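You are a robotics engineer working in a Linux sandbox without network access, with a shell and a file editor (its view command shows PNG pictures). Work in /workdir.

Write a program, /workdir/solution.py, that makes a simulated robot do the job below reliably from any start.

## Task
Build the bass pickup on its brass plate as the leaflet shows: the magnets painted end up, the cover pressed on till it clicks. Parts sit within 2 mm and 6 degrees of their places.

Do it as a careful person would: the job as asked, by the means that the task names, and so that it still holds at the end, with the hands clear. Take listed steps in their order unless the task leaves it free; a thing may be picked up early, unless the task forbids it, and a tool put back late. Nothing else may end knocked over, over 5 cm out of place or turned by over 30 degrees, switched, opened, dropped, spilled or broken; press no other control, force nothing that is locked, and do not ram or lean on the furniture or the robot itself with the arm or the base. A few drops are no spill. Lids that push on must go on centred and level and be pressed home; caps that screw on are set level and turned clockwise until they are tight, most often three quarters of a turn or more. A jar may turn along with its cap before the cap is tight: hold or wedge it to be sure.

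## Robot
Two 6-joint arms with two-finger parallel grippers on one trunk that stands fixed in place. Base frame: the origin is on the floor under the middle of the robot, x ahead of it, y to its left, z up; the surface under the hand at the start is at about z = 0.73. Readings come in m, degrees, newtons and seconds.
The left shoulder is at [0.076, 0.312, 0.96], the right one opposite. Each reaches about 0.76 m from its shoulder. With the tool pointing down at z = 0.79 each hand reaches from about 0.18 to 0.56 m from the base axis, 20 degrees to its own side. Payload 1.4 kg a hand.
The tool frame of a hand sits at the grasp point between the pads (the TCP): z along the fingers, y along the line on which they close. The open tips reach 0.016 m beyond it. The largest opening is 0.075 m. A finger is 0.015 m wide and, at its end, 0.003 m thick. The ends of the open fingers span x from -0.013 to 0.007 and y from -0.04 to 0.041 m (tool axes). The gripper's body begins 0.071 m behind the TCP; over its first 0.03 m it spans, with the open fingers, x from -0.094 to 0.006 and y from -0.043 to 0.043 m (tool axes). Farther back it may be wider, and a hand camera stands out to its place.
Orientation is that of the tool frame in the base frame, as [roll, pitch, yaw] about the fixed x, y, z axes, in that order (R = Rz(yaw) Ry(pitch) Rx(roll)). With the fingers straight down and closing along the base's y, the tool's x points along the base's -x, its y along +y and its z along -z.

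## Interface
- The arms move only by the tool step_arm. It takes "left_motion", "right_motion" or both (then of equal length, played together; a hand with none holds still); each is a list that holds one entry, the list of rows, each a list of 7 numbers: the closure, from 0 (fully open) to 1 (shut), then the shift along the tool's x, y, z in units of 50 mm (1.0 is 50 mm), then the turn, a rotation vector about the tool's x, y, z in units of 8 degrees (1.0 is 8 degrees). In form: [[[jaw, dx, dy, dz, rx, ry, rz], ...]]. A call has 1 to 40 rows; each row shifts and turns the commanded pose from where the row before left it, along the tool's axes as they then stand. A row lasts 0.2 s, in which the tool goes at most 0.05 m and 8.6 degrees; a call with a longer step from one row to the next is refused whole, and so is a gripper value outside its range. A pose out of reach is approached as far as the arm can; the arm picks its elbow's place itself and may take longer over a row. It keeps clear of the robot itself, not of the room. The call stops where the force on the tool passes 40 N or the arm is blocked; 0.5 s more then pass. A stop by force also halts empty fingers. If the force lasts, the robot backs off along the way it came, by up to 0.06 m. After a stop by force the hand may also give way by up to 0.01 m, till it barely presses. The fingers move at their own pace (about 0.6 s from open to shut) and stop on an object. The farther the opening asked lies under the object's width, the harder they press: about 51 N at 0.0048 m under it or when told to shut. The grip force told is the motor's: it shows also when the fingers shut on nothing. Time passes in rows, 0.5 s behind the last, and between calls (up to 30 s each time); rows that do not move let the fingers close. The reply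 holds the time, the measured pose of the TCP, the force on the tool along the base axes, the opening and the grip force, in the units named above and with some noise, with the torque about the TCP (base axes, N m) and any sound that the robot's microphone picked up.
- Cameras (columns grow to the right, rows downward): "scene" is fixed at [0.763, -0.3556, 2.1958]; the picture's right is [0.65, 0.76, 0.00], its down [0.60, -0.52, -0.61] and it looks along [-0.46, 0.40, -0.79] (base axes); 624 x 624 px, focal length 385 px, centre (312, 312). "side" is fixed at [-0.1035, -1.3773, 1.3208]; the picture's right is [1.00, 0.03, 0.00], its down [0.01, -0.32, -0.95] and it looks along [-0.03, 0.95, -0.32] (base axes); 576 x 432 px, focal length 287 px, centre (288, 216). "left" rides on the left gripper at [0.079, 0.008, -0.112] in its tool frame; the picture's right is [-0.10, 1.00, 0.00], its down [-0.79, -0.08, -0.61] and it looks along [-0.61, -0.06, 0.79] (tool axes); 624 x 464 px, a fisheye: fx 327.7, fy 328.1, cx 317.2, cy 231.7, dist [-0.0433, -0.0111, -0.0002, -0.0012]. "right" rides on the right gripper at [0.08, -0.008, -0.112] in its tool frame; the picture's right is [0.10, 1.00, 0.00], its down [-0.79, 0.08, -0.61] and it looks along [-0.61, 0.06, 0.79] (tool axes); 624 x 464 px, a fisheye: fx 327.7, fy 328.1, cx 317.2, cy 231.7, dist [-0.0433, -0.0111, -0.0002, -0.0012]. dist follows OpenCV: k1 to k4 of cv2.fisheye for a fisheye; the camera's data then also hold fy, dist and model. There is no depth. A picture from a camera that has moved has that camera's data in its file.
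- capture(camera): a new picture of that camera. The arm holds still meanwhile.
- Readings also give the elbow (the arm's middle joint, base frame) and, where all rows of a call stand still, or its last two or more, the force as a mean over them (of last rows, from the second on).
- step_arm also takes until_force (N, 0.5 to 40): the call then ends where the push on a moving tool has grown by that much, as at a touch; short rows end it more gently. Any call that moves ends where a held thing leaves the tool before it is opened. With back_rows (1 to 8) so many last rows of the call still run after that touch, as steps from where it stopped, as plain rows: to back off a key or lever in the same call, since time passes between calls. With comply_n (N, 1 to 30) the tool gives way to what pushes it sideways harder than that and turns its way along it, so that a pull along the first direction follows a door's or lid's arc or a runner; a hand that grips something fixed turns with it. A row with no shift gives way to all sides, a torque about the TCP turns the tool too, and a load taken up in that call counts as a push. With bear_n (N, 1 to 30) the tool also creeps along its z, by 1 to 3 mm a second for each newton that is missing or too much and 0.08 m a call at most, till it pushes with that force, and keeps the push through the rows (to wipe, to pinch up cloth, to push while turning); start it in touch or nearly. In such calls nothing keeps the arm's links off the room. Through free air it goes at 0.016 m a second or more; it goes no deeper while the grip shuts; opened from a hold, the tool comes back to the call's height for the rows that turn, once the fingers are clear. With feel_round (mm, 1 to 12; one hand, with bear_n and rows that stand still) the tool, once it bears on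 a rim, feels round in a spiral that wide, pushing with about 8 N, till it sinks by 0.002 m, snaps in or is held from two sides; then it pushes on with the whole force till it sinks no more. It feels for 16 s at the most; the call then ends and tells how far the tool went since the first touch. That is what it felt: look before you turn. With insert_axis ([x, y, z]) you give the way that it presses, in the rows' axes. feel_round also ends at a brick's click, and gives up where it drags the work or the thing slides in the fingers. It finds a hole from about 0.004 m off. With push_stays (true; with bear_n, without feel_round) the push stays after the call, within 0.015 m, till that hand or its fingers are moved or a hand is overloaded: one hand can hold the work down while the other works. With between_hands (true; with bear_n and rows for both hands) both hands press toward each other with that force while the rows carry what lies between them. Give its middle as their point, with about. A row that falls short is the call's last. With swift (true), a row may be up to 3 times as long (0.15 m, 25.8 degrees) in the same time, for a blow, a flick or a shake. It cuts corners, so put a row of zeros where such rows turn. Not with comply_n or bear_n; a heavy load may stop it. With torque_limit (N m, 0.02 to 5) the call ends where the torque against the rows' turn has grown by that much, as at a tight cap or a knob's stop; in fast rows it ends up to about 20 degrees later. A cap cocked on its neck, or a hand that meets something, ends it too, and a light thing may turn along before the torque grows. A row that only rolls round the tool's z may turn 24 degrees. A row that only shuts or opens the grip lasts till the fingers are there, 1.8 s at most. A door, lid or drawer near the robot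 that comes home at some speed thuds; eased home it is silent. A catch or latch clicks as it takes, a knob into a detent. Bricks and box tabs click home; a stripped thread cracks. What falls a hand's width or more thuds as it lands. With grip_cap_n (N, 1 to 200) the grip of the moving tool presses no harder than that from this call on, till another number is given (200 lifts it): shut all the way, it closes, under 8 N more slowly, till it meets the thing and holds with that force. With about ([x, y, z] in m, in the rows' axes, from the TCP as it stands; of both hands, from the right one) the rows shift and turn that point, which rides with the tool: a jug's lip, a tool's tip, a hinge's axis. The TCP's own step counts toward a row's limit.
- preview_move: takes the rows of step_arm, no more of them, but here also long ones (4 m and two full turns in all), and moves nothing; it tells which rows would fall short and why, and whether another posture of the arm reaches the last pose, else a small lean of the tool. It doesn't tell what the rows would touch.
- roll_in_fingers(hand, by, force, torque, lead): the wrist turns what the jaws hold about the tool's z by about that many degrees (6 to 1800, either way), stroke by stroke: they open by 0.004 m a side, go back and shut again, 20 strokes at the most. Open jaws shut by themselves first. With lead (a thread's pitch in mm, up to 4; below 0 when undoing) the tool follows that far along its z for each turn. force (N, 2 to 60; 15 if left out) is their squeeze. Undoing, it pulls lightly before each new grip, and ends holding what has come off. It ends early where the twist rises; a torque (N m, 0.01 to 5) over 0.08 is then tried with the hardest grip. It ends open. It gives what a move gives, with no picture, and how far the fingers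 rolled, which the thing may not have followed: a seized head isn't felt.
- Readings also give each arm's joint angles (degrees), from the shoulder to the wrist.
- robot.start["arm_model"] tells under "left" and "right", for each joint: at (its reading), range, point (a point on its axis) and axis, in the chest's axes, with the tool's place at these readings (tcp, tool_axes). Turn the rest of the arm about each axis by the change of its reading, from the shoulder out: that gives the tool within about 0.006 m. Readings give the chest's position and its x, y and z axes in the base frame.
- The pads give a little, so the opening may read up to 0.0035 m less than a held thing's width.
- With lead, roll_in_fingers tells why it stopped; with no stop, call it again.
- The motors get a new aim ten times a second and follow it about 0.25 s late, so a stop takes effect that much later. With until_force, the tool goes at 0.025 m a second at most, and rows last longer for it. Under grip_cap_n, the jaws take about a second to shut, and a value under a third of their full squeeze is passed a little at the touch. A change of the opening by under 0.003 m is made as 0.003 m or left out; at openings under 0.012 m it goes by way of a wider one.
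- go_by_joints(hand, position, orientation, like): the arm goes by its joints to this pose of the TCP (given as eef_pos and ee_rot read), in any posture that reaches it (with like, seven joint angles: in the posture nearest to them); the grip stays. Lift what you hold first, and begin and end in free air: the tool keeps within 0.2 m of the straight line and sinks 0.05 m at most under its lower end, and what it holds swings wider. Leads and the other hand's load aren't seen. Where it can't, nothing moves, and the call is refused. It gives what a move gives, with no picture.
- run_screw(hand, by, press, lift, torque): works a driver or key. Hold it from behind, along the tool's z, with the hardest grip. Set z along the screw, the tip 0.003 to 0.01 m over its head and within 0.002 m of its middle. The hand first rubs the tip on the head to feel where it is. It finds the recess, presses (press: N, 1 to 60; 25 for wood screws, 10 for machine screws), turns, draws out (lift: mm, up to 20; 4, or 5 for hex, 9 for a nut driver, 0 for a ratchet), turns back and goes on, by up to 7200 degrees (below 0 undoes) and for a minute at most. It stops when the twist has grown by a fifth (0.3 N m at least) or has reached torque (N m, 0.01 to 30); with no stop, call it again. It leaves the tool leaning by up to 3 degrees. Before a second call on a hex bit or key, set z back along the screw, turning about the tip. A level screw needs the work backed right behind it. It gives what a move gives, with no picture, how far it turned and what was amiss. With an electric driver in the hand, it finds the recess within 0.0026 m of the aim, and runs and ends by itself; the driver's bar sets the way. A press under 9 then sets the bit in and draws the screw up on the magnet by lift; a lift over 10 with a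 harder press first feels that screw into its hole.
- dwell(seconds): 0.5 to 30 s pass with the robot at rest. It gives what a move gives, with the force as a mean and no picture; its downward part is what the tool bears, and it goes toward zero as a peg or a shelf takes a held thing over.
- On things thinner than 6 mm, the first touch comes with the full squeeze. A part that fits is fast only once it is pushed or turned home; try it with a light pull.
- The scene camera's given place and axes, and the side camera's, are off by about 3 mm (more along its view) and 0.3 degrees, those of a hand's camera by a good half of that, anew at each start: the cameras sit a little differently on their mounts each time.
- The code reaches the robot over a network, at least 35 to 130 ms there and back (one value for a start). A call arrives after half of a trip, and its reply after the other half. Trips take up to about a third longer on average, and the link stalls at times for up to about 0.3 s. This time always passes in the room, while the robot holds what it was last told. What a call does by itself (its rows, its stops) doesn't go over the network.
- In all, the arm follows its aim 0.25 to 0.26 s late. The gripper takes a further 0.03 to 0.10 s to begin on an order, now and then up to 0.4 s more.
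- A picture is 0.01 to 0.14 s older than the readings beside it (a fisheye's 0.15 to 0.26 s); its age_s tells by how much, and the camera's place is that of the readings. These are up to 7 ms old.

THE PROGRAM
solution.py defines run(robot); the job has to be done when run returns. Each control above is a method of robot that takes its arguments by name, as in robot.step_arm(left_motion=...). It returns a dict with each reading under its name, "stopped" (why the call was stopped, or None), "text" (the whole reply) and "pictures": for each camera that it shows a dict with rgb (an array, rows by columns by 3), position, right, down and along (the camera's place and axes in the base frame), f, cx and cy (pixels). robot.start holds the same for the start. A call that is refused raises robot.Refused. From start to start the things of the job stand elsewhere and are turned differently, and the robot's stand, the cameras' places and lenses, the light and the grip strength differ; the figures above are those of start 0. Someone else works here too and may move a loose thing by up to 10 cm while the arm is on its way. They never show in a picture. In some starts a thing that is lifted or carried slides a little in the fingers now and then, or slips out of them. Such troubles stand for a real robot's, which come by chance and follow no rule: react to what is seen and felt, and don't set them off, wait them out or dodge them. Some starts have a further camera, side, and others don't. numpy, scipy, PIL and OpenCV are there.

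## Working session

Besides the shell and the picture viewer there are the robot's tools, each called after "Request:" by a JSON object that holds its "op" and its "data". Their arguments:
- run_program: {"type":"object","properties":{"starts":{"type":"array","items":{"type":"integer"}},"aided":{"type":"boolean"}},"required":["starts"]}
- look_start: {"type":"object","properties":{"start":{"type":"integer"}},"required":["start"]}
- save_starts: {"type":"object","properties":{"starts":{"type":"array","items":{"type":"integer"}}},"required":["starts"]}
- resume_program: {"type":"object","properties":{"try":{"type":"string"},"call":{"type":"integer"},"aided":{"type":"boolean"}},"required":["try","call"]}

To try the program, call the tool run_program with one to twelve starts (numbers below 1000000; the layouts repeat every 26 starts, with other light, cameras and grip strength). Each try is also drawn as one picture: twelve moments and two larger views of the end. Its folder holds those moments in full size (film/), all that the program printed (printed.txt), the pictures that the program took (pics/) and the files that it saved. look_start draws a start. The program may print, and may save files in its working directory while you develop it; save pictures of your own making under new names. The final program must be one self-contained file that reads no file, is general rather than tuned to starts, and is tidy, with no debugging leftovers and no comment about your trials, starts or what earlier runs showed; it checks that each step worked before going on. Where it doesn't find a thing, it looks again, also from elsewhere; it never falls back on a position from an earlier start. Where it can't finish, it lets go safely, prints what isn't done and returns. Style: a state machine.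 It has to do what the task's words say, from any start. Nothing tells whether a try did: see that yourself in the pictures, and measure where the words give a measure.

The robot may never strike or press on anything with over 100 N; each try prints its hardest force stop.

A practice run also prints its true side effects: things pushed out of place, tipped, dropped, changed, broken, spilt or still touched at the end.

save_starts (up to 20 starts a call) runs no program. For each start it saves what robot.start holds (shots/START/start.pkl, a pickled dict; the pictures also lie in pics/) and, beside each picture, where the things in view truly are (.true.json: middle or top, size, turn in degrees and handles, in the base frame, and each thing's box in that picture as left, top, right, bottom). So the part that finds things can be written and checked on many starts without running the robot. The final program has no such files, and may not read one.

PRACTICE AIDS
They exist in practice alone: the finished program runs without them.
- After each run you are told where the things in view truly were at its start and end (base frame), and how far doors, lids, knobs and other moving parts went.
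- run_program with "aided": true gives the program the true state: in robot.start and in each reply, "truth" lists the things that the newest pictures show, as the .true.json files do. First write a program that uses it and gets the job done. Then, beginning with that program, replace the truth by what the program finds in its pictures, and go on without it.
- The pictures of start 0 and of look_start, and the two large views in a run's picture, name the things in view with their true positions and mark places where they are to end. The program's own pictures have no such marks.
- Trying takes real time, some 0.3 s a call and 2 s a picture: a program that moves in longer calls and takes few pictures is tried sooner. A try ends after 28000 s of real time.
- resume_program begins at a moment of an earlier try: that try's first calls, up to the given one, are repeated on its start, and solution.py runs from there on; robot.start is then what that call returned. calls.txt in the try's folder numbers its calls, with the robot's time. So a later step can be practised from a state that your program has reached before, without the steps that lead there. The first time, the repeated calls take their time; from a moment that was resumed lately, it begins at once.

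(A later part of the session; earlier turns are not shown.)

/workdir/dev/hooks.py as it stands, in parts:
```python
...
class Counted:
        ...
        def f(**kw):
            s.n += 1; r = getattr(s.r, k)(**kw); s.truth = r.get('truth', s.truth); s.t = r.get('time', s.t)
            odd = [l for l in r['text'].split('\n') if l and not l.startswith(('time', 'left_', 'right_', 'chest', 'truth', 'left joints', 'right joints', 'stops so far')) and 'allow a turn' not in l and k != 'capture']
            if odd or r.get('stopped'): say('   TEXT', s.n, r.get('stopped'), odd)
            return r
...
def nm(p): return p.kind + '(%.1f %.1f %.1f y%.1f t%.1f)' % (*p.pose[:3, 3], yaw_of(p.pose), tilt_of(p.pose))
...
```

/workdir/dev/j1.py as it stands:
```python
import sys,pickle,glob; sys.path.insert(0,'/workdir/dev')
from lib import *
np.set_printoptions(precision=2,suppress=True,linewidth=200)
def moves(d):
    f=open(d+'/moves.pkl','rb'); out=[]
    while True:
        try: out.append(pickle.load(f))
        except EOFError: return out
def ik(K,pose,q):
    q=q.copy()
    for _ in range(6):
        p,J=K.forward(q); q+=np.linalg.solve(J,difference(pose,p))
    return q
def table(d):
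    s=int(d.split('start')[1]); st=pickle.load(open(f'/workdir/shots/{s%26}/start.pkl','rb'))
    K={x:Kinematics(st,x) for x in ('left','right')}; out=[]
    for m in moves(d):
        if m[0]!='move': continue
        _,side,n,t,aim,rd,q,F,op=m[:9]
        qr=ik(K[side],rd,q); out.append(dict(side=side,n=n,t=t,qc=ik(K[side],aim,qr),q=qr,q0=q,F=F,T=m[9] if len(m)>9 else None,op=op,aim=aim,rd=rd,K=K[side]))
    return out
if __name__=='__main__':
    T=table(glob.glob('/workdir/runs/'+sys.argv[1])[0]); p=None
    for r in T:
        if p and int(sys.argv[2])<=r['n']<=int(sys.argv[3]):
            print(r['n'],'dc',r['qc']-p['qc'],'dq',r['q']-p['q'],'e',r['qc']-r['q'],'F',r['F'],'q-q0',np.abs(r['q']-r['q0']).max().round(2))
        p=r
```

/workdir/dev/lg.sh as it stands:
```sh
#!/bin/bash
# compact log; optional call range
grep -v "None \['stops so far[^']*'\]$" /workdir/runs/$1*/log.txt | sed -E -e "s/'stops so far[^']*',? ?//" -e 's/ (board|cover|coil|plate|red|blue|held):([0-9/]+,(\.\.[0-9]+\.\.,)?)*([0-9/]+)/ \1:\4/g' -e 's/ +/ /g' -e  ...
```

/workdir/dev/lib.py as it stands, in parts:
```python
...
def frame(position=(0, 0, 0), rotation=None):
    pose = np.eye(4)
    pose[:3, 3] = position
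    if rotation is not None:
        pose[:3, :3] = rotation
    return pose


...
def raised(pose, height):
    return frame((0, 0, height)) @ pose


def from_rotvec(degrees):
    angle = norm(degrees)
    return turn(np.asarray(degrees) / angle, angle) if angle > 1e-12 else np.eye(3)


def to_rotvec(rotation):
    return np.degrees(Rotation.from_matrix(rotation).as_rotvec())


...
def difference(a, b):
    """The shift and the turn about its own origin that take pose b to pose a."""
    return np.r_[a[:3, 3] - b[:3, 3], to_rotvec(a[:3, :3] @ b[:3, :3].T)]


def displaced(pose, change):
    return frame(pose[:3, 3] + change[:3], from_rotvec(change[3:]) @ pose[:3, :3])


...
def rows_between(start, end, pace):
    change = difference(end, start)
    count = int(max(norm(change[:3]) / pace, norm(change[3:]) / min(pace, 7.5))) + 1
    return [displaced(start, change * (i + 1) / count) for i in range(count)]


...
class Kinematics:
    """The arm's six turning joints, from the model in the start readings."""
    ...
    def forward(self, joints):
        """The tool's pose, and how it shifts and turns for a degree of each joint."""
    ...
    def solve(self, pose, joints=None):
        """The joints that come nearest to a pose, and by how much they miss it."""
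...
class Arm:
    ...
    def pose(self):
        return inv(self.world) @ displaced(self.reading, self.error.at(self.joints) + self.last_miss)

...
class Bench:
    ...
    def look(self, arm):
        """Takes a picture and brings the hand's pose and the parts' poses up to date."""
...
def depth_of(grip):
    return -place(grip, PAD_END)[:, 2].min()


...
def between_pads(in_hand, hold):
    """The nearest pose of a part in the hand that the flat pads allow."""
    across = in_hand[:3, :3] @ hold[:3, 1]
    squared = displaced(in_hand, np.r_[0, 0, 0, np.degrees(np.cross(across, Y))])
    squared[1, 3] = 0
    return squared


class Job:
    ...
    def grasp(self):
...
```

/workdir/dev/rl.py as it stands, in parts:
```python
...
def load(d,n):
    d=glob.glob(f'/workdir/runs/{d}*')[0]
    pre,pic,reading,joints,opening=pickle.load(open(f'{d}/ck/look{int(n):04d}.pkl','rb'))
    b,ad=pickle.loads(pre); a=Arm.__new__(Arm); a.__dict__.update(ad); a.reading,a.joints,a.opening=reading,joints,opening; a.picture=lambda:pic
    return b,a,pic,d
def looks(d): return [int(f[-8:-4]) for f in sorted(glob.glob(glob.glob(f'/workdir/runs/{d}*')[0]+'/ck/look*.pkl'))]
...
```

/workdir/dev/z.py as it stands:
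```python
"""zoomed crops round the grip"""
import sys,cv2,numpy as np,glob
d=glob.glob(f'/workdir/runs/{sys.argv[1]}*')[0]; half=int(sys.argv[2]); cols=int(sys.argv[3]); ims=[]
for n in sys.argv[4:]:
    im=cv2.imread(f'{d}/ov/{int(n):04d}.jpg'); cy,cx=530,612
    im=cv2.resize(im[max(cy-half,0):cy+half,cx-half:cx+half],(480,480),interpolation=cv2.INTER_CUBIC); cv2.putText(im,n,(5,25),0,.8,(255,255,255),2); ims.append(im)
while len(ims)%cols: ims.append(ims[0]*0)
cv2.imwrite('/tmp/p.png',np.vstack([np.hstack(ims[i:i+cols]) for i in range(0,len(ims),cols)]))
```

```bash
cd /workdir; cat > dev/k2.py <<'E'
from j1 import *
for d in sorted(glob.glob('/workdir/runs/016*')):
    out,W=pickle.load(open(d+'/rep.pkl','rb')); s=int(d.split('start')[1]); st=pickle.load(open(f'/workdir/shots/{s%26}/start.pkl','rb'))
    K=Kinematics(st,'left' if s==9 else 'right')
    E=[];E2=[];Q=[];Q2=[];C=[];E0=[]
    for r in out:
        q=ik(K,r[3],r[8]); E.append(ik(K,r[1],q)-q); Q.append(q); C.append(difference(r[1],r[3])); E0.append(q-ik(K,r[2],q))
        q=ik(K,r[6],r[8]); E2.append(ik(K,r[5],q)-q); Q2.append(q)
    E,E2,Q,Q2,C=map(np.array,(E,E2,Q,Q2,C))
    print(d[-7:],'mean',E.mean(0),'sd',E.std(0),'| after descent mean',E2.mean(0),'sd',E2.std(0),'| dwell drift',np.std(E0,0))
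    print(np.corrcoef(E.T)[1:4]); print('cart sd',C.std(0))
    if s==11:
        for r,e,q,e2,q2,c in zip(out,E,Q,E2,Q2,C): print(r[0],e,e2,c[:3].round(1))
E
cd dev; python3 k2.py
```

```text
_start1 mean [-0.12  0.1   0.73 -0.71 -0.35 -0.18] sd [0.1  0.15 0.42 0.32 0.08 0.2 ] | after descent mean [-0.06  0.25  0.61 -0.66 -0.34 -0.15] sd [0.09 0.13 0.37 0.31 0.09 0.16] | dwell drift [0.01 0.03 0.06 0.07 0.03 0.03]
[[-0.31  1.   -0.68  0.55  0.39 -0.52]
 [ 0.51 -0.68  1.   -0.9  -0.27  0.48]
 [-0.76  0.55 -0.9   1.    0.04 -0.61]]
cart sd [1.04 0.79 1.33 0.08 0.14 0.15]
start11 mean [-0.34  0.7  -1.    0.55 -0.41 -0.4 ] sd [0.18 0.47 0.89 0.57 0.21 0.2 ] | after descent mean [-0.3   0.72 -0.89  0.39 -0.4  -0.37] sd [0.15 0.4  0.92 0.55 0.19 0.2 ] | dwell drift [0.05 0.06 0.1  0.1  0.05 0.03]
[[-0.37  1.   -0.96  0.92 -0.34 -0.32]
 [ 0.38 -0.96  1.   -0.97  0.33  0.31]
 [-0.22  0.92 -0.97  1.   -0.25 -0.16]]
cart sd [1.52 1.2  1.21 0.15 0.21 0.17]
A [-0.06  0.77 -0.84  0.64 -0.14  0.12] [-0.05  0.82 -0.45  0.11 -0.08  0.1 ] [-0.4 -0.5 -3.6]
A [-0.07  0.63 -0.47  0.27 -0.04 -0.33] [-0.09  0.44 -0.1  -0.06 -0.07 -0.39] [-0.1 -1.1 -3.8]
A [-0.03  0.5  -1.08  0.99 -0.04 -0.05] [-0.03  0.75 -0.76  0.52 -0.09 -0.02] [-0.1 -0.3 -0. ]
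A [-0.21 -0.2   0.61 -0.38 -0.16 -0.31] [-0.1   0.37 -0.02 -0.2  -0.16 -0.17] [ 0.3 -2.1 -1. ]
A [-0.1   0.28  0.14 -0.14  0.08 -0.04] [-0.05  0.52 -0.07  0.08  0.09  0.08] [ 0.  -1.6 -3.3]
A [-0.34 -0.41  1.44 -1.1  -0.53 -0.48] [-0.27 -0.37  1.6  -1.27 -0.5  -0.42] [ 0.  -2.6 -3. ]
A [-0.29 -0.16  0.56 -0.19 -0.55 -0.41] [-0.28  0.1   0.65 -0.48 -0.28 -0.3 ] [-0.4 -2.3 -1.6]
B [-0.16  0.09 -0.1  -0.08 -0.21 -0.07] [-0.13  0.14  0.37 -0.24 -0.22 -0.02] [ 1.  -0.5 -0.3]
B [-0.22  0.5  -0.59  0.46 -0.37 -0.4 ] [-0.22  0.47 -0.53  0.46 -0.32 -0.3 ] [ 0.3 -1.5 -2.3]
B [-0.27  0.37 -0.53  0.27 -0.36 -0.54] [-0.28  0.22 -0.14  0.01 -0.41 -0.48] [ 1.2 -1.5 -1.1]
B [-0.15  0.69 -1.12  0.82 -0.43 -0.1 ] [-0.18  0.44 -0.39  0.04 -0.51 -0.21] [ 0.3 -0.2 -1.7]
B [-0.23  0.19 -0.21 -0.11 -0.48 -0.44] [-0.23  0.36 -0.28 -0.05 -0.45 -0.4 ] [ 1.2 -0.5 -0.8]
B [-0.23  1.13 -2.09  1.28 -0.45 -0.41] [-0.26  1.04 -1.74  0.93 -0.41 -0.46] [ 1.9 -0.3 -1.1]
B [-0.35  0.82 -1.31  0.71 -0.76 -0.51] [-0.33  0.86 -1.25  0.62 -0.57 -0.4 ] [ 1.6 -0.9 -1.9]
C [-0.21  1.53 -2.23  1.48 -0.49 -0.34] [-0.22  1.47 -1.96  1.   -0.52 -0.35] [ 0.8 -0.5 -4.4]
C [-0.45  0.88 -1.07  0.47 -0.66 -0.63] [-0.35  0.73 -0.92  0.3  -0.56 -0.51] [ 2.1 -2.2 -3.5]
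C [-0.37  0.86 -1.35  0.79 -0.78 -0.52] [-0.37  0.86 -1.33  0.66 -0.77 -0.47] [ 1.6 -1.1 -2.1]
C [-0.37  1.39 -2.1   1.29 -0.72 -0.52] [-0.4   0.94 -1.47  0.67 -0.65 -0.43] [ 1.7 -1.3 -3.7]
C [-0.41  0.97 -1.62  0.84 -0.61 -0.53] [-0.39  0.93 -1.26  0.41 -0.59 -0.46] [ 2.6 -1.4 -1.7]
C [-0.34  1.2  -1.64  0.86 -0.43 -0.64] [-0.32  1.32 -2.49  1.34 -0.44 -0.61] [ 2.  -1.7 -3.7]
C [-0.43  1.07 -1.74  0.89 -0.54 -0.48] [-0.43  1.1  -1.48  0.74 -0.51 -0.44] [ 2.9 -1.6 -2. ]
D [-0.43  0.92 -1.79  0.84 -0.28 -0.5 ] [-0.4   0.91 -1.28  0.54 -0.33 -0.5 ] [ 4.1 -1.6 -0. ]
D [-0.53  0.98 -1.36  0.68 -0.3  -0.29] [-0.44  1.08 -1.79  0.95 -0.39 -0.31] [ 3.3 -3.4 -2.9]
D [-0.57  0.74 -1.4   0.83 -0.34 -0.51] [-0.45  0.79 -1.28  0.61 -0.42 -0.52] [ 3.6 -3.6 -0.6]
D [-0.65  0.91 -1.26  0.61 -0.58 -0.67] [-0.56  0.74 -1.22  0.37 -0.59 -0.63] [ 3.5 -3.9 -2.9]
D [-0.66  0.8  -1.09  0.33 -0.39 -0.53] [-0.49  0.86 -1.35  0.65 -0.37 -0.52] [ 4.4 -4.  -2.2]
D [-0.63  1.23 -2.06  1.12 -0.48 -0.72] [-0.52  0.97 -1.68  0.89 -0.47 -0.66] [ 4.4 -3.4 -2. ]
D [-0.65  0.95 -1.61  1.02 -0.43 -0.45] [-0.5   1.24 -2.34  1.32 -0.44 -0.45] [ 3.7 -4.2 -1.6]
start12 mean [  0.74 -47.88 139.84 -91.48  -0.15   0.96] sd [   2.5  1050.18 2265.09 1225.17    0.61    2.5 ] | after descent mean [  2.56 -49.94 -66.18 117.22  -0.39   2.87] sd [ 17.53 541.32 987.62 666.21   4.38  17.41] | dwell drift [ 399.3  1333.61 1199.4   445.1    84.5   400.39]
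[[ 0.22  1.   -0.99  0.98 -0.26  0.22]
 [-0.13 -0.99  1.   -1.    0.18 -0.14]
 [ 0.06  0.98 -1.    1.   -0.11  0.07]]
cart sd [1.93 0.59 1.41 0.15 0.15 0.1 ]
_start9 mean [ 0.09 -0.05 -0.1   0.45 -0.3   0.34] sd [0.09 0.44 0.5  0.32 0.13 0.15] | after descent mean [ 0.08 -0.15  0.19  0.23 -0.27  0.3 ] sd [0.07 0.44 0.44 0.34 0.13 0.15] | dwell drift [0.02 0.12 0.2  0.12 0.07 0.05]
[[ 0.05  1.   -0.86  0.08  0.09 -0.27]
 [-0.06 -0.86  1.   -0.54 -0.23  0.3 ]
 [-0.01  0.08 -0.54  1.    0.25 -0.13]]
cart sd [1.09 1.04 2.02 0.15 0.16 0.12]
```

```bash
cd /workdir; ls runs/016_start11; head -30 runs/016_start11/calls.txt | tail -8; cat runs/016_start11/printed.txt | head; sed -n 1,12p dev/e4.py; grep -n "round" dev/e*.py dev/r[234].py dev/base.py | head
```

```text
calls.txt
ck
film
film.png
log.txt
moves.pkl
ov
pics
printed.txt
rep.pkl
solution.py
23 32.6 s dwell
24 32.6 s capture
25 34.0 s step_arm
26 35.1 s dwell
27 35.1 s capture
28 37.2 s step_arm
29 38.2 s dwell
30 38.2 s capture
def run(robot):
    arms=[Arm(robot,s) for s in ('right','left')]
    for a in arms:
        a.swing_to(frame((280,a.outward*340,870),hand_axes(0,-10))); print(a.calibrate_camera(),a.mount[:3,3])
    for a in arms:
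        a.swing_to(frame((430,a.outward*110,940),hand_axes(0,15))); a.picture()
        a.swing_to(frame((500,a.outward*130,940),hand_axes(0,30))); a.picture()
        a.swing_to(frame((280,a.outward*340,900),hand_axes(0,0)))
    save()
dev/e3.py:14:            e=(a.p+a.err/1000)-t; out.append((e*1000).round(1).tolist()); a.go(a.p-0.6*e)
dev/e3.py:18:            a.go(a.p-[0,0,.0015]); out.append(((a.p+a.err/1000-t)*1000).round(1).tolist())
dev/e3.py:26:            robot.step_arm(right_motion=[rows]); a.go(t); out.append(a.err.round(1).tolist())
dev/e3.py:27:        print('dither',e0.round(1),out)
dev/e3.py:30:        t=c+rs.uniform(-.02,.02,3)*[1,1,.3]; a.go(t+[0,0,.01]); e0=a.err; a.go(t,v=0.0005); e1=a.err; a.go(t-[0,0,.005],v=0.0005); print('slow',e0.round(1),e1.round(1),a.err.round(1))
dev/base.py:25:        if TAG[0] is None: print(s.h,'cmd',p.round(4),'err',((mp-p)*1000).round(1),np.degrees(Rot.from_matrix(mR@R.T).as_rotvec()).round(2),s.r['stopped'],s.r[s.h+'_force'],s.r['time'],s.r[s.h+'_joint angles'])
```

```bash
cd /workdir; cat > dev/k3.py <<'E'
"""regenerate the rows of run 016 and test hypotheses about how they are rounded"""
from j1 import *
class Fake:
    def __init__(s): s.calls=[]
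def rows_of(commanded,aims):
    rows=[]
    for aim in aims:
        step=inv(commanded)@aim
        row=np.round(np.r_[step[:3,3]/50,to_rotvec(step[:3,:3])/8],3)
        commanded=commanded@frame(row[:3]*50,from_rotvec(row[3:]*8)); rows.append(row)
    return np.array(rows),commanded
DATA={}
for d in sorted(glob.glob('/workdir/runs/016*')):
    out,W=pickle.load(open(d+'/rep.pkl','rb')); s=int(d.split('start')[1]); st=pickle.load(open(f'/workdir/shots/{s%26}/start.pkl','rb'))
    side='left' if s==9 else 'right'; K=Kinematics(st,side)
    M=[m for m in moves(d) if m[0]=='move' and m[1]==side]
    i0=next(i for i,m in enumerate(M) if np.allclose(m[5],out[0][2]))
    base=M[i0][4]; rng=np.random.default_rng(1); cur=base; q0=M[i0-1][6]; k=0; seq=[]
    for name,h,m,n in (('A',12,1.0,3),('B',12,1.0,8),('C',14,2.0,3),('D',12,1.0,1)):
        for i in range(7):
            if k>=len(out): break
            r=out[k]; k+=1
            aim=displaced(base,np.r_[rng.uniform(-2,2,3),rng.uniform(-.5,.5,3)]); q=K.solve(aim,q0)[0]; w=r[9]
            wind=displaced(aim,K.forward(q)[1]@w); ch=difference(aim,wind)
            rows,cur=rows_of(cur,rows_between(cur,wind,12)+[wind]+[displaced(wind,ch*(j+1)/n) for j in range(n)])
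            assert np.abs(difference(cur,r[1])).max()<0.06,difference(cur,r[1])
            seq.append((rows,r[3])); cur=r[1]
            rows,cur=rows_of(cur,[raised(cur,-2*j) for j in (1,2,3,4)]); seq.append((rows,r[6])); cur=r[5]; q0=r[8]
    DATA[d[-7:]]=(base,seq)
pickle.dump(DATA,open('/tmp/rows.pkl','wb'))
def test(f,label):
    res=[]
    for name,(base,seq) in DATA.items():
        c=base; L=[]
        for rows,rd in seq:
            for row in rows: c=f(c,row)
            L.append(difference(c,rd))
        L=np.array(L); res.append(np.r_[np.diff(L[::2],axis=0).std(0)[:3]/2**.5,L[::2].std(0)[:3]])
    print(label,np.mean(res,0))
plain=lambda c,r:c@frame(r[:3]*50,from_rotvec(r[3:]*8))
test(plain,'3dec')
test(lambda c,r:plain(c,np.round(r,2)),'2dec')
test(lambda c,r:plain(c,np.r_[np.round(r[:3],2),r[3:]]),'2dec shift')
test(lambda c,r:plain(c,np.round(r*127)/127),'127')
test(lambda c,r:plain(c,np.round(r*128)/128),'128')
test(lambda c,r:plain(c,r.astype(np.float16).astype(float)),'f16')
test(lambda c,r:c@frame((0,0,0),from_rotvec(r[3:]*8))@frame(r[:3]*50),'turn first')
test(lambda c,r:c@frame((0,0,0),from_rotvec(r[3:]*4))@frame(r[:3]*50,from_rotvec(r[3:]*4)),'screw')
E
cd dev; python3 k3.py
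```

```text
Traceback (most recent call last):
  File "/workdir/dev/k3.py", line 17, in <module>
    i0=next(i for i,m in enumerate(M) if np.allclose(m[5],out[0][2]))
StopIteration
```

```bash
cd /workdir/dev; sed -i "s/'left' if s==9/'left' if s==12/" k3.py k2.py; python3 k3.py
```

```text
3dec [0.61 0.66 1.13 1.4  0.91 1.49]
2dec [0.72 0.75 1.14 2.   6.37 2.88]
2dec shift [0.72 0.75 1.14 2.01 6.39 2.9 ]
127 [0.65 0.72 1.16 5.03 3.01 3.79]
128 [0.65 0.72 1.14 4.99 2.88 3.7 ]
f16 [0.61 0.66 1.13 1.39 0.91 1.49]
turn first [0.62 0.65 1.13 3.07 1.56 1.39]
screw [0.61 0.66 1.13 1.94 1.15 1.41]
```

```bash
cd /workdir/dev; cat > k4.py <<'E'
from j1 import *
for d in sorted(glob.glob('/workdir/runs/016*')):
    out,W=pickle.load(open(d+'/rep.pkl','rb')); s=int(d.split('start')[1]); st=pickle.load(open(f'/workdir/shots/{s%26}/start.pkl','rb'))
    K=Kinematics(st,'left' if s==12 else 'right'); print(d[-7:])
    if s in (11,1): continue
    for r in out:
        q=ik(K,r[3],r[8]); q2=ik(K,r[6],r[8])
        print(r[0],ik(K,r[1],q)-q,difference(r[1],r[3])[:3].round(1),difference(r[5],r[6])[:3].round(1), (r[1]-out[0][1])[:3,3].round(1), (r[8]-q2))
E
python3 k4.py
```

```text
_start1
start11
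start12
A [-0.19  0.37 -0.12  0.04 -0.18 -0.26] [ 0.3  1.3 -2.6] [-0.5  0.2 -2.8] [0. 0. 0.] [ 0.06  0.03 -0.01 -0.05 -0.07  0.01]
A [-0.16  0.12  0.66 -0.57 -0.28 -0.36] [-0.5  1.  -3.8] [-1.2  0.9 -2.8] [ 1.3 -2.2  1.6] [ 0.1  -0.08  0.22 -0.22 -0.02  0.07]
A [-0.12 -0.05  0.48 -0.32 -0.31 -0.23] [-0.6  0.5 -1.6] [-1.   0.5 -2.3] [-0.7 -0.6  0.7] [ 0.05 -0.02  0.    0.06 -0.02  0.05]
A [-0.21 -0.02  1.05 -0.64 -0.55 -0.31] [-1.9  1.4 -4.4] [-1.9  0.8 -2.7] [-1.3 -2.7  2.5] [ 0.06  0.02 -0.   -0.06 -0.01  0.09]
A [-0.16 -0.05  0.81 -0.42 -0.62 -0.36] [-1.8  0.6 -3. ] [-1.7  0.6 -2.2] [ 1.8 -0.9  1.6] [ 0.03  0.03 -0.04  0.05 -0.02 -0.09]
A [ 0.02 -0.36  1.34 -0.88 -0.18 -0.3 ] [-1.9  0.3 -2.8] [-1.3  0.1 -1. ] [-0.  -3.3  2. ] [-0.01  0.03 -0.08 -0.01 -0.03  0.01]
A [-0.13 -0.32  0.85 -0.33 -0.47 -0.35] [-1.6  0.7 -1. ] [-1.2 -0.1 -1. ] [-1.9 -1.7  1.3] [ 0.01 -0.08  0.14 -0.08  0.01 -0.01]
B [ 0.03 -0.6   1.74 -1.03 -0.14 -0.3 ] [-2.4  0.7 -2.5] [-2.4  0.7 -2.9] [ 0.3 -2.7  2.8] [ 0.04  0.05 -0.08 -0.01 -0.01  0.02]
B [-0.11 -0.91  2.08 -1.21 -0.41 -0.34] [-2.4  1.1 -1.4] [-3.2  0.9 -2.4] [-1.5 -0.5  2.2] [ 0.07  0.08 -0.21  0.15 -0.04  0.01]
B [-0.   -0.65  1.93 -1.07 -0.15 -0.31] [-2.8  1.1 -2.9] [-3.5  0.5 -2. ] [-1.3 -3.4  2.9] [ 0.03  0.05 -0.11  0.11  0.01 -0.05]
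B [-0.1  -0.86  2.06 -1.07 -0.37 -0.21] [-2.8  1.4 -1.6] [-2.9  1.  -1.6] [-1.  -3.7  2. ] [ 0.    0.04 -0.16  0.18  0.05 -0.02]
B [-0.   -1.11  2.48 -1.39 -0.23 -0.28] [-3.2  1.1 -1.5] [-3.4  1.3 -1.1] [-1.2 -1.2  2.6] [-0.01 -0.05  0.09 -0.02 -0.01 -0.01]
B [-0.07 -0.81  2.1  -0.94 -0.47 -0.36] [-3.8  1.3 -2.3] [-3.5  0.9 -1.7] [ 1.5 -2.1  1.8] [ 0.1  -0.05  0.02 -0.08  0.01  0.08]
B [-0.16 -1.19  2.56 -1.31 -0.3  -0.53] [-2.8  2.2 -1.2] [-4.4  1.9 -2.6] [ 1.2 -0.2  2.1] [-0.   -0.16  0.22 -0.12  0.05  0.04]
C [ 0.09 -1.23  2.66 -1.17 -0.04 -0.17] [-4.7  1.5 -1.3] [-4.2  1.1 -1.2] [ 1.3 -3.5  2.7] [-0.03 -0.02  0.08  0.   -0.02  0.01]
C [ 0.05 -1.34  2.85 -1.38 -0.38 -0.02] [-4.9  0.8 -1.1] [-5.1  0.6 -0.5] [ 0.7 -3.   1. ] [ 0.02 -0.12  0.12 -0.15  0.02  0.11]
C [ 0.13 -1.11  2.37 -1.18 -0.24  0.11] [-4.4  0.2 -1. ] [-5.5  0.6 -1.6] [-1.6 -1.3  1. ] [ 0.07  0.    0.06 -0.02 -0.05  0.04]
C [ 0.01 -1.74  3.19 -1.55 -0.56 -0.23] [-4.6  0.6  0.8] [-5.1  0.3 -2.3] [ 1.4 -1.2  2.6] [ 0.04  0.09 -0.18  0.09 -0.02 -0.04]
C [ 0.06 -1.64  3.22 -1.6  -0.46 -0.03] [-5.1  0.6 -0.2] [-5.   0.4 -0.8] [ 1.9 -2.8  0.5] [ 0.07  0.02 -0.04 -0.02 -0.   -0.03]
C [ 0.09 -1.59  3.07 -1.46 -0.43  0.02] [-5.1  0.3  0.1] [-5.6 -0.2 -0.5] [ 0.7 -3.2  0.9] [ 0.02  0.04 -0.04 -0.09  0.07  0.11]
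C [ 0.13 -2.05  3.87 -2.18 -0.3   0.01] [-4.9  0.3  0.5] [-5.8  0.7 -1.1] [ 0.3 -0.4  2.3] [ 0.02 -0.06  0.16 -0.14 -0.05  0.08]
D [ 0.05 -1.86  3.22 -1.54 -0.21 -0.24] [-4.4  1.2  1.6] [-6.   0.8 -0.6] [-1.6 -3.   0.6] [ 0.   -0.06  0.13 -0.14 -0.03  0.06]
D [ 0.02 -1.64  3.   -1.18 -0.24 -0.05] [-5.1  1.7  0.7] [-5.9  0.4  0.1] [ 1.9 -0.7  2.6] [ 0.07 -0.01 -0.01 -0.04  0.06  0.05]
D [ 0.12 -1.67  3.25 -1.54 -0.12 -0.11] [-5.1  1.1 -0.1] [-6.   0.1 -0.5] [ 0.7 -1.8 -0.3] [ 0.06 -0.05  0.08 -0.08  0.01 -0.01]
D [ 0.02 -2.02  4.19 -1.92 -0.25 -0.16] [-6.6  2.5 -1.3] [-7.2  1.1 -1.3] [-0.  -0.6  0.6] [ 0.04 -0.01  0.1  -0.02  0.03 -0.01]
D [ 0.18 -2.24  4.37 -2.08  0.04  0.11] [-6.7  1.8 -0.2] [-6.6  0.8  0.3] [ 1.8 -2.2  0.6] [ 0.07  0.05 -0.03  0.06 -0.01  0.05]
D [ 0.1  -2.25  4.46 -2.16 -0.2   0.05] [-6.8  2.  -0.5] [-6.6  0.7  0. ] [-1.3 -2.2  0.4] [ 0.   -0.05  0.11 -0.08  0.02 -0.01]
D [ 0.12 -2.27  4.54 -2.38 -0.26  0.08] [-6.5  1.3 -0.6] [-7.1  1.3 -1.3] [ 0.4 -1.   1.5] [-0.   -0.04 -0.06 -0.02 -0.08 -0.01]
_start9
A [-0.14  0.17  0.43 -0.36 -0.13 -0.18] [-0.9 -1.6 -3.3] [-1.  -1.1 -4.3] [0. 0. 0.] [-0.03  0.1  -0.07  0.08 -0.03  0.05]
A [-0.33  0.21  0.11 -0.1  -0.29 -0.34] [-0.  -2.3 -2.5] [-0.8 -1.5 -1.9] [ 1.2 -2.2  1.6] [ 0.04 -0.04 -0.05  0.01  0.01 -0.03]
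A [-0.15  0.12 -0.09  0.14 -0.18 -0.04] [-0.  -0.9 -0.8] [-1.6 -1.  -3. ] [-0.7 -0.6  0.6] [-0.02  0.07 -0.08  0.03  0.09  0.03]
A [-0.1   0.02  0.47 -0.07 -0.38  0.05] [-2.1 -1.1 -2.6] [-1.9 -0.4 -3.2] [-1.2 -2.7  2.4] [-0.02  0.01  0.13 -0.07  0.    0.01]
A [-0.02  0.03  0.23  0.3  -0.06  0.16] [-2.1 -1.4 -1.4] [-2.7 -1.2 -3.4] [ 1.8 -0.9  1.6] [ 0.03  0.   -0.09  0.03 -0.    0.02]
A [-0.16 -0.02  0.47  0.14 -0.12 -0.02] [-2.2 -2.7 -2.1] [-1.6 -1.3 -3.4] [ 0.  -3.3  1.9] [-0.04  0.08 -0.1   0.06  0.05 -0.  ]
A [-0.14  0.01  0.44  0.17 -0.   -0.12] [-2.2 -2.8 -2.1] [-1.9 -1.3 -2.4] [-1.9 -1.7  1.2] [ 0.02 -0.04 -0.01  0.02 -0.02 -0.04]
B [-0.14  0.09  0.28 -0.04 -0.4   0.02] [-1.4 -1.  -2.3] [-2.1 -1.5 -1.7] [ 0.3 -2.8  2.8] [-0.03 -0.02  0.    0.02  0.07  0.07]
B [-0.05 -0.1   0.25  0.42 -0.4  -0.17] [-2.9 -1.1 -0.8] [-2.4 -1.2 -0.7] [-1.5 -0.5  2.2] [-0.03  0.09 -0.09  0.04  0.03  0.05]
B [-0.08 -0.11  0.3   0.3  -0.48  0.13] [-2.5 -0.8 -1. ] [-2.2 -0.6 -1. ] [-1.3 -3.5  2.8] [-0.04  0.08 -0.09  0.14  0.07  0.07]
B [-0.02 -0.    0.06  0.33 -0.06 -0.21] [-1.6 -1.  -0.4] [-3.  -1.1 -1.5] [-1.  -3.8  2. ] [-0.02  0.02  0.03 -0.13 -0.06 -0.04]
B [ 0.    0.16 -0.32  0.83 -0.14 -0.03] [-1.9 -0.8 -0.3] [-1.8 -0.7 -0.1] [-1.2 -1.2  2.6] [ 0.    0.05 -0.13  0.08  0.04 -0.01]
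B [ 0.04  0.01 -0.08  0.31 -0.21 -0.06] [-1.3  0.3 -0. ] [-1.9  0.3 -0.7] [ 1.5 -2.1  1.8] [-0.03  0.03 -0.06  0.05  0.06  0.07]
B [-0.04  0.02 -0.33  0.86 -0.43 -0.17] [-2.1 -0.3  0.6] [-1.2  0.3  0. ] [ 1.3 -0.2  2. ] [ 0.03  0.09 -0.11  0.11 -0.02  0.01]
C [ 0.02 -0.37 -0.23  0.72 -0.21 -0.13] [-1.   0.2  3.6] [-1.9 -0.5  0.8] [ 1.3 -3.5  2.7] [-0.02  0.02 -0.02 -0.   -0.08 -0.08]
C [ 0.09  0.55 -1.01  1.16 -0.14 -0.24] [-1.2  0.6 -0.4] [-0.3  0.4  0.3] [ 0.7 -3.1  1. ] [-0.05  0.04 -0.02 -0.02  0.05 -0.03]
C [ 0.13 -0.06 -0.58  1.43 -0.39  0.33] [-2.9  0.7  2.2] [-1.6  1.5  1.6] [-1.6 -1.3  0.9] [ 0.02 -0.03 -0.05 -0.03  0.04  0.03]
C [ 0.17 -0.18 -0.17  1.05 -0.08  0.27] [-3.  -0.   1.8] [-2.5  0.5  0.7] [ 1.4 -1.2  2.7] [ 0.   -0.07  0.12 -0.16 -0.06 -0.09]
C [-0.15 -0.53  0.27  0.61 -0.2  -0.06] [-1.9 -2.1  2.7] [-3.6  0.6  2.3] [ 1.9 -2.8  0.4] [-0.04 -0.04 -0.   -0.02 -0.03 -0.02]
C [ 0.17  0.05 -0.35  0.96 -0.22  0.08] [-2.7  0.7  0.7] [-2.4 -0.   1.3] [ 0.7 -3.3  0.9] [-0.06  0.03 -0.09 -0.01 -0.04 -0.08]
C [ 0.09  0.21 -0.26  0.65 -0.43 -0.23] [-2.6  0.6 -1.2] [-3.4  0.7  1.6] [ 0.3 -0.4  2.3] [ 0.04 -0.03  0.07 -0.13 -0.01 -0.03]
D [ 0.04 -0.14 -0.29  0.96 -0.07  0.02] [-1.8 -0.6  2.1] [-3.   0.1  1.3] [-1.6 -3.   0.6] [-0.04  0.05 -0.1   0.11  0.02  0.11]
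D [ 0.24 -0.22 -0.16  1.11  0.01  0.21] [-3.4  0.2  2.1] [-3.  -0.5  1.7] [ 1.8 -0.7  2.6] [ 0.02 -0.03  0.01  0.02  0.06 -0.02]
D [-0.13 -0.38  0.33  0.77 -0.26 -0.19] [-3.3 -2.6  1.1] [-3.4 -0.1  2.1] [ 0.7 -1.8 -0.3] [-0.03  0.04 -0.01 -0.03  0.03  0.03]
D [ 0.12 -0.49  0.1   0.94 -0.08  0.03] [-3.1 -0.6  3.1] [-3.2  0.   3.7] [-0.  -0.7  0.6] [ 0.01 -0.09  0.12  0.    0.03  0.05]
D [ 0.11 -0.54  0.06  0.83 -0.25  0.01] [-2.7  0.2  3.6] [-3.9 -0.1  1.3] [ 1.8 -2.2  0.6] [ 0.01 -0.    0.05 -0.02 -0.03 -0.01]
D [ 0.21 -0.5   0.34  0.71 -0.16  0.19] [-3.8  0.1  2.2] [-4.1  0.3  2.1] [-1.3 -2.2  0.4] [-0.04  0.03 -0.03 -0.02  0.07 -0.03]
D [ 0.23 -0.7   0.76  0.77 -0.09  0.42] [-5.3 -1.   2. ] [-3.3  0.   4.5] [ 0.4 -1.   1.5] [-0.04 -0.04  0.05 -0.    0.02  0.04]
```

```bash
cd /workdir
dev/lg.sh 015_start9 158 178 | cut -c1-170;echo; dev/lg.sh 015_start11 296 318 | cut -c1-170; echo; dev/lg.sh 015_start0 1650 1665 | cut -c1-170
```

```text
 look 158 r ok corr [-0.18 -0.44 -0.02 0.02 -0.02 0. ] op 20.6 board:260/264 coil:86/87 plate:46/49 load coil(-10.8 -0.3 20.2 y179.9 t0.4) [-1.61 0.04 16.16] 
 OFF coil [0.45 3.85] [0.15 -0.36 3.58] t0.4
STATE 158 t163 release 
 look 162 r ok corr [-0.88 0.38 -1.72 -0.2 0.05 0.05] op 26.7 board:251/251 coil:139/139 plate:56/65 
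 OFF coil [0.55 0.41] [-0.34 -0.4 0.13] t0.4
STATE 162 t167 choose 
 parts plate(0.2 -0.3 2.6 y-0.0 t0.0) cover(-51.9 -135.2 16.2 y3.0 t0.2) coil(11.1 -0.7 16.6 y0.0 t0.0)* coil(-11.4 -0.7 16.6 y0.0 t0.0)* leaflet 168.6 magnets 8
STATE 162 t167 approach right red(-24.0 115.0 19.5 y-0.0 t0.0) pitch -16 open 24 spin -20 lean -13 
 look 167 r ok corr [2.59 -3.04 -0.16 -0.15 0.2 -0.12] op 23.5 board:332/335 coil:128/128 plate:51/52 
 look 170 r ok corr [1.07 -0.55 -0.12 -0.07 0.02 -0.08] op 23.5 board:311/315 coil:129/129 plate:45/46 
STATE 170 t182 grasp 
 settle 1 [-0.85 -0.78 -1.62 -0.03 0.19 -0.12] aim-read [-1.5 -1.5 -2.3] F [0.4 -0.7 0.5]
 settle 1 [0.1 0.69 0.45 0.26 -0.06 -0.01] aim-read [-1.6 -0.3 -2.5] F [-0.3 -0.9 0.2]
 look 175 r ok corr [-0.01 0.07 -0.05 0.05 -0.03 0.03] op 23.5 board:288/294 coil:129/129 plate:38/38 
 look 178 r ok corr [0.16 -0.16 -0.21 -0.04 0.11 0.03] op 8.2 board:287/290 coil:129/129 plate:37/37 

 look 296 r ok corr [-0.45 0.03 -0.42 -0.03 0.01 0.05] op 35.5 board:247/277 coil:138/152 plate:64/73 
STATE 296 t284 grasp 
 settle 1 [0.49 0.07 0.61 -0.08 -0.36 -0.3 ] aim-read [0. 0.4 -1.5] F [-4.3 -2.6 0.7]
 settle 4 [-0.37 1.01 0.85 0.12 -0.03 0.01] aim-read [-0.3 0.8 -1.6] F [-5. -2.1 0.4]
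 look 304 r ok corr [-0.45 0.31 -0.8 0.02 -0.17 0.02] op 35.5 board:221/246 coil:31/152 plate:64/73 
 settle 4 [-0.8 -0.61 -0.95 -0.08 0.17 -0.11] aim-read [-0.9 -0.3 -1.4] F [-0.2 -0.4 0.4]
 look 310 r ok corr [0.61 -0.62 0.07 -0.01 -0.01 -0.04] op 35.5 board:230/249 coil:47/152 plate:65/73 
 settle 2 [-0.23 0.53 0.2 0.1 -0.18 0.22] aim-read [-1.3 0.4 -1.3] F [0. 0.2 -0.8]
 look 314 r ok corr [-0.17 -0.03 -0.08 -0. -0. -0.04] op 35.5 board:221/249 coil:45/152 plate:66/73 
 look 317 r ok corr [-0.88 1.33 0.35 0.03 -0.05 0.08] op 20.6 board:196/215 coil:114/125 plate:65/73 
STATE 318 t302 recover !! 3 the grip on the coil part is amiss

 look 1653 r ok corr [-1.23 1.28 0.84 0.08 0.06 0.03] op 62.7 board:267/288 cover:201/204 
 look 1656 r ok corr [0.25 -0.73 -0.04 0.07 -0.01 0. ] op 62.7 board:243/271 cover:184/204 
STATE 1656 t1673 grasp 
 settle 1 [-0.63 0.21 -2.2 0.14 0.19 0.07] aim-read [-2.6 -0.6 -0.5] F [-2.2 -0.6 -0.6]
 settle 1 [0.25 -0.4 0.63 0.16 0.1 0.03] aim-read [-2.1 -1. 1.2] F [-1.3 0.1 0.1]
 look 1661 r ok corr [-0.01 -0.08 -0.45 -0.02 -0.05 -0.13] op 62.7 board:189/237 cover:187/204 
 look 1664 r ok corr [0. 0.39 -0.3 0. 0.1 0.05] op 48.8 board:152/193 cover:159/175 
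STATE 1665 t1681 recover !! 6 the grip on the cover part is amiss
```

```bash
cd /workdir; for s in 4 11; do grep -B8 "recover.*doesn't show" runs/015_start$s/log.txt | cut -c1-150 | head -12; done
```

```text
STATE 620 t635 choose 
  parts plate(0.4 0.4 2.6 y-0.0 t0.0) cover(-51.9 -135.3 16.0 y2.7 t0.7) coil(11.7 0.0 16.6 y0.4 t0.0)* coil(-11.0 0.8 16.6 y0.6 t0.0)* leaflet 179.6 
STATE 620 t635 inspect 
 look 624 l ok corr [-3.03  2.92 -1.33  0.12  0.5  -0.14] op 74.8 board:83/293,289/302,288/298 coil:49/49,46/47 plate:54/54  
  OFF blue [0. 0.] [0. 0. 0.] t0.0
  OFF red [0. 0.] [0. 0. 0.] t0.0
  OFF red [0. 0.] [0. 0. 0.] t0.0
  OFF blue [0. 0.] [0. 0. 0.] t0.0
STATE 624 t642 recover !! 1 the red part doesn't show at its place
STATE 1095 t1071 choose 
  parts plate(-0.5 0.4 2.6 y-0.0 t0.0) cover(-67.8 -196.9 16.8 y14.9 t0.3) coil(10.9 0.1 16.6 y-0.2 t0.0)* coil(-12.1 0.8 16.6 y-0.0 t0.0)* leaflet 18
STATE 1095 t1071 inspect 
 look 1099 l ok corr [ 0.45  0.25  0.85 -0.04 -0.11  0.13] op 75.0 board:279/290,280/290 coil:49/51,48/48 plate:54/54  
  OFF blue [0. 0.] [0. 0. 0.] t0.0
  OFF red [0. 0.] [0. 0. 0.] t0.0
  OFF red [0. 0.] [0. 0. 0.] t0.0
  OFF blue [0. 0.] [0. 0. 0.] t0.0
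STATE 1099 t1078 recover !! 1 the red part doesn't show at its place
```

```bash
cd /workdir; cat > /tmp/q.py <<'E'
import sys; sys.path.insert(0,'/workdir/dev')
from rl import *
for d,n,ck in (('015_start9',178,'0170_grasp'),('015_start11',317,'0296_grasp'),('015_start0',1664,'1656_grasp'),('015_start0',353,None),('015_start0',229,None)):
    dd=glob.glob(f'/workdir/runs/{d}*')[0]
    ck=[f for f in sorted(glob.glob(dd+'/ck/*grasp.pkl')) if int(f.split('/')[-1][:4])<n][-1]
    job=pickle.load(open(ck,'rb'))[0]; m=job.move
    n=max(k for k in looks(d) if k<=n+1)
    b,a,pic,_=load(d,n); part=min(b.parts,key=lambda p:norm(p.pose[:3,3]-m.part.pose[:3,3])); before=nm(part); v=b.look(a)
    ih=between_pads(inv(a.pose)@part.pose,m.hold)
    print(d,n,before,nm(part),'pitch',m.pitch,'depth',depth_of(m.hold),depth_of(inv(ih)),depth_of(inv(part.pose)@a.pose),difference(a.pose,part.pose@m.pick),a.opening)
E
python3 /tmp/q.py; python3 dev/z.py 015_start11 260 4 296 304 317 1099; cp /tmp/p.png /tmp/p1.png; python3 dev/z.py 015_start4 260 4 624 620; python3 -c "
import cv2,numpy as np
cv2.imwrite('/tmp/p.png',np.vstack([cv2.imread('/tmp/p1.png'),cv2.imread('/tmp/p.png')]))"
```

```text
015_start9 178 red(-23.9 115.0 19.5 y-0.0 t0.0) red(-23.9 115.0 19.5 y-0.0 t0.0) pitch -16 depth 9.0 11.371768498502657 11.36962479248188 [-0.38 -0.2  -2.38 -0.11  0.29  0.06] 8.200000000000001
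015_start11 317 coil(-60.8 0.1 13.4 y-0.3 t0.1) coil(-61.0 -0.3 13.7 y-0.5 t0.5) pitch 36 depth 3.0 4.378553290719559 4.376603355400219 [-0.06 -0.08 -1.39  0.08 -0.75  0.03] 20.6
015_start0 1664 cover(-0.5 -130.5 16.1 y-0.4 t0.2) cover(-1.5 -130.5 16.9 y-0.4 t0.1) pitch 20 depth 9.0 13.102814421104455 13.102136390845885 [-0.18  0.32 -4.1  -0.14  0.17  0.12] 48.800000000000004
015_start0 353 red(-23.8 115.1 19.5 y0.0 t0.0) red(-23.8 115.1 19.5 y0.0 t0.0) pitch -24 depth 9.0 5.095468685759677 5.09300635893408 [ 0.04  0.89  3.91  0.14 -0.07  0.03] 8.200000000000001
015_start0 229 coil(-67.1 130.1 13.7 y-0.6 t0.5) coil(-68.1 130.4 14.1 y-0.7 t0.9) pitch 36 depth 3.0 6.469640816840741 6.471209466546911 [-0.4  -1.88 -3.44 -0.3  -0.41 -0.01] 20.5
```

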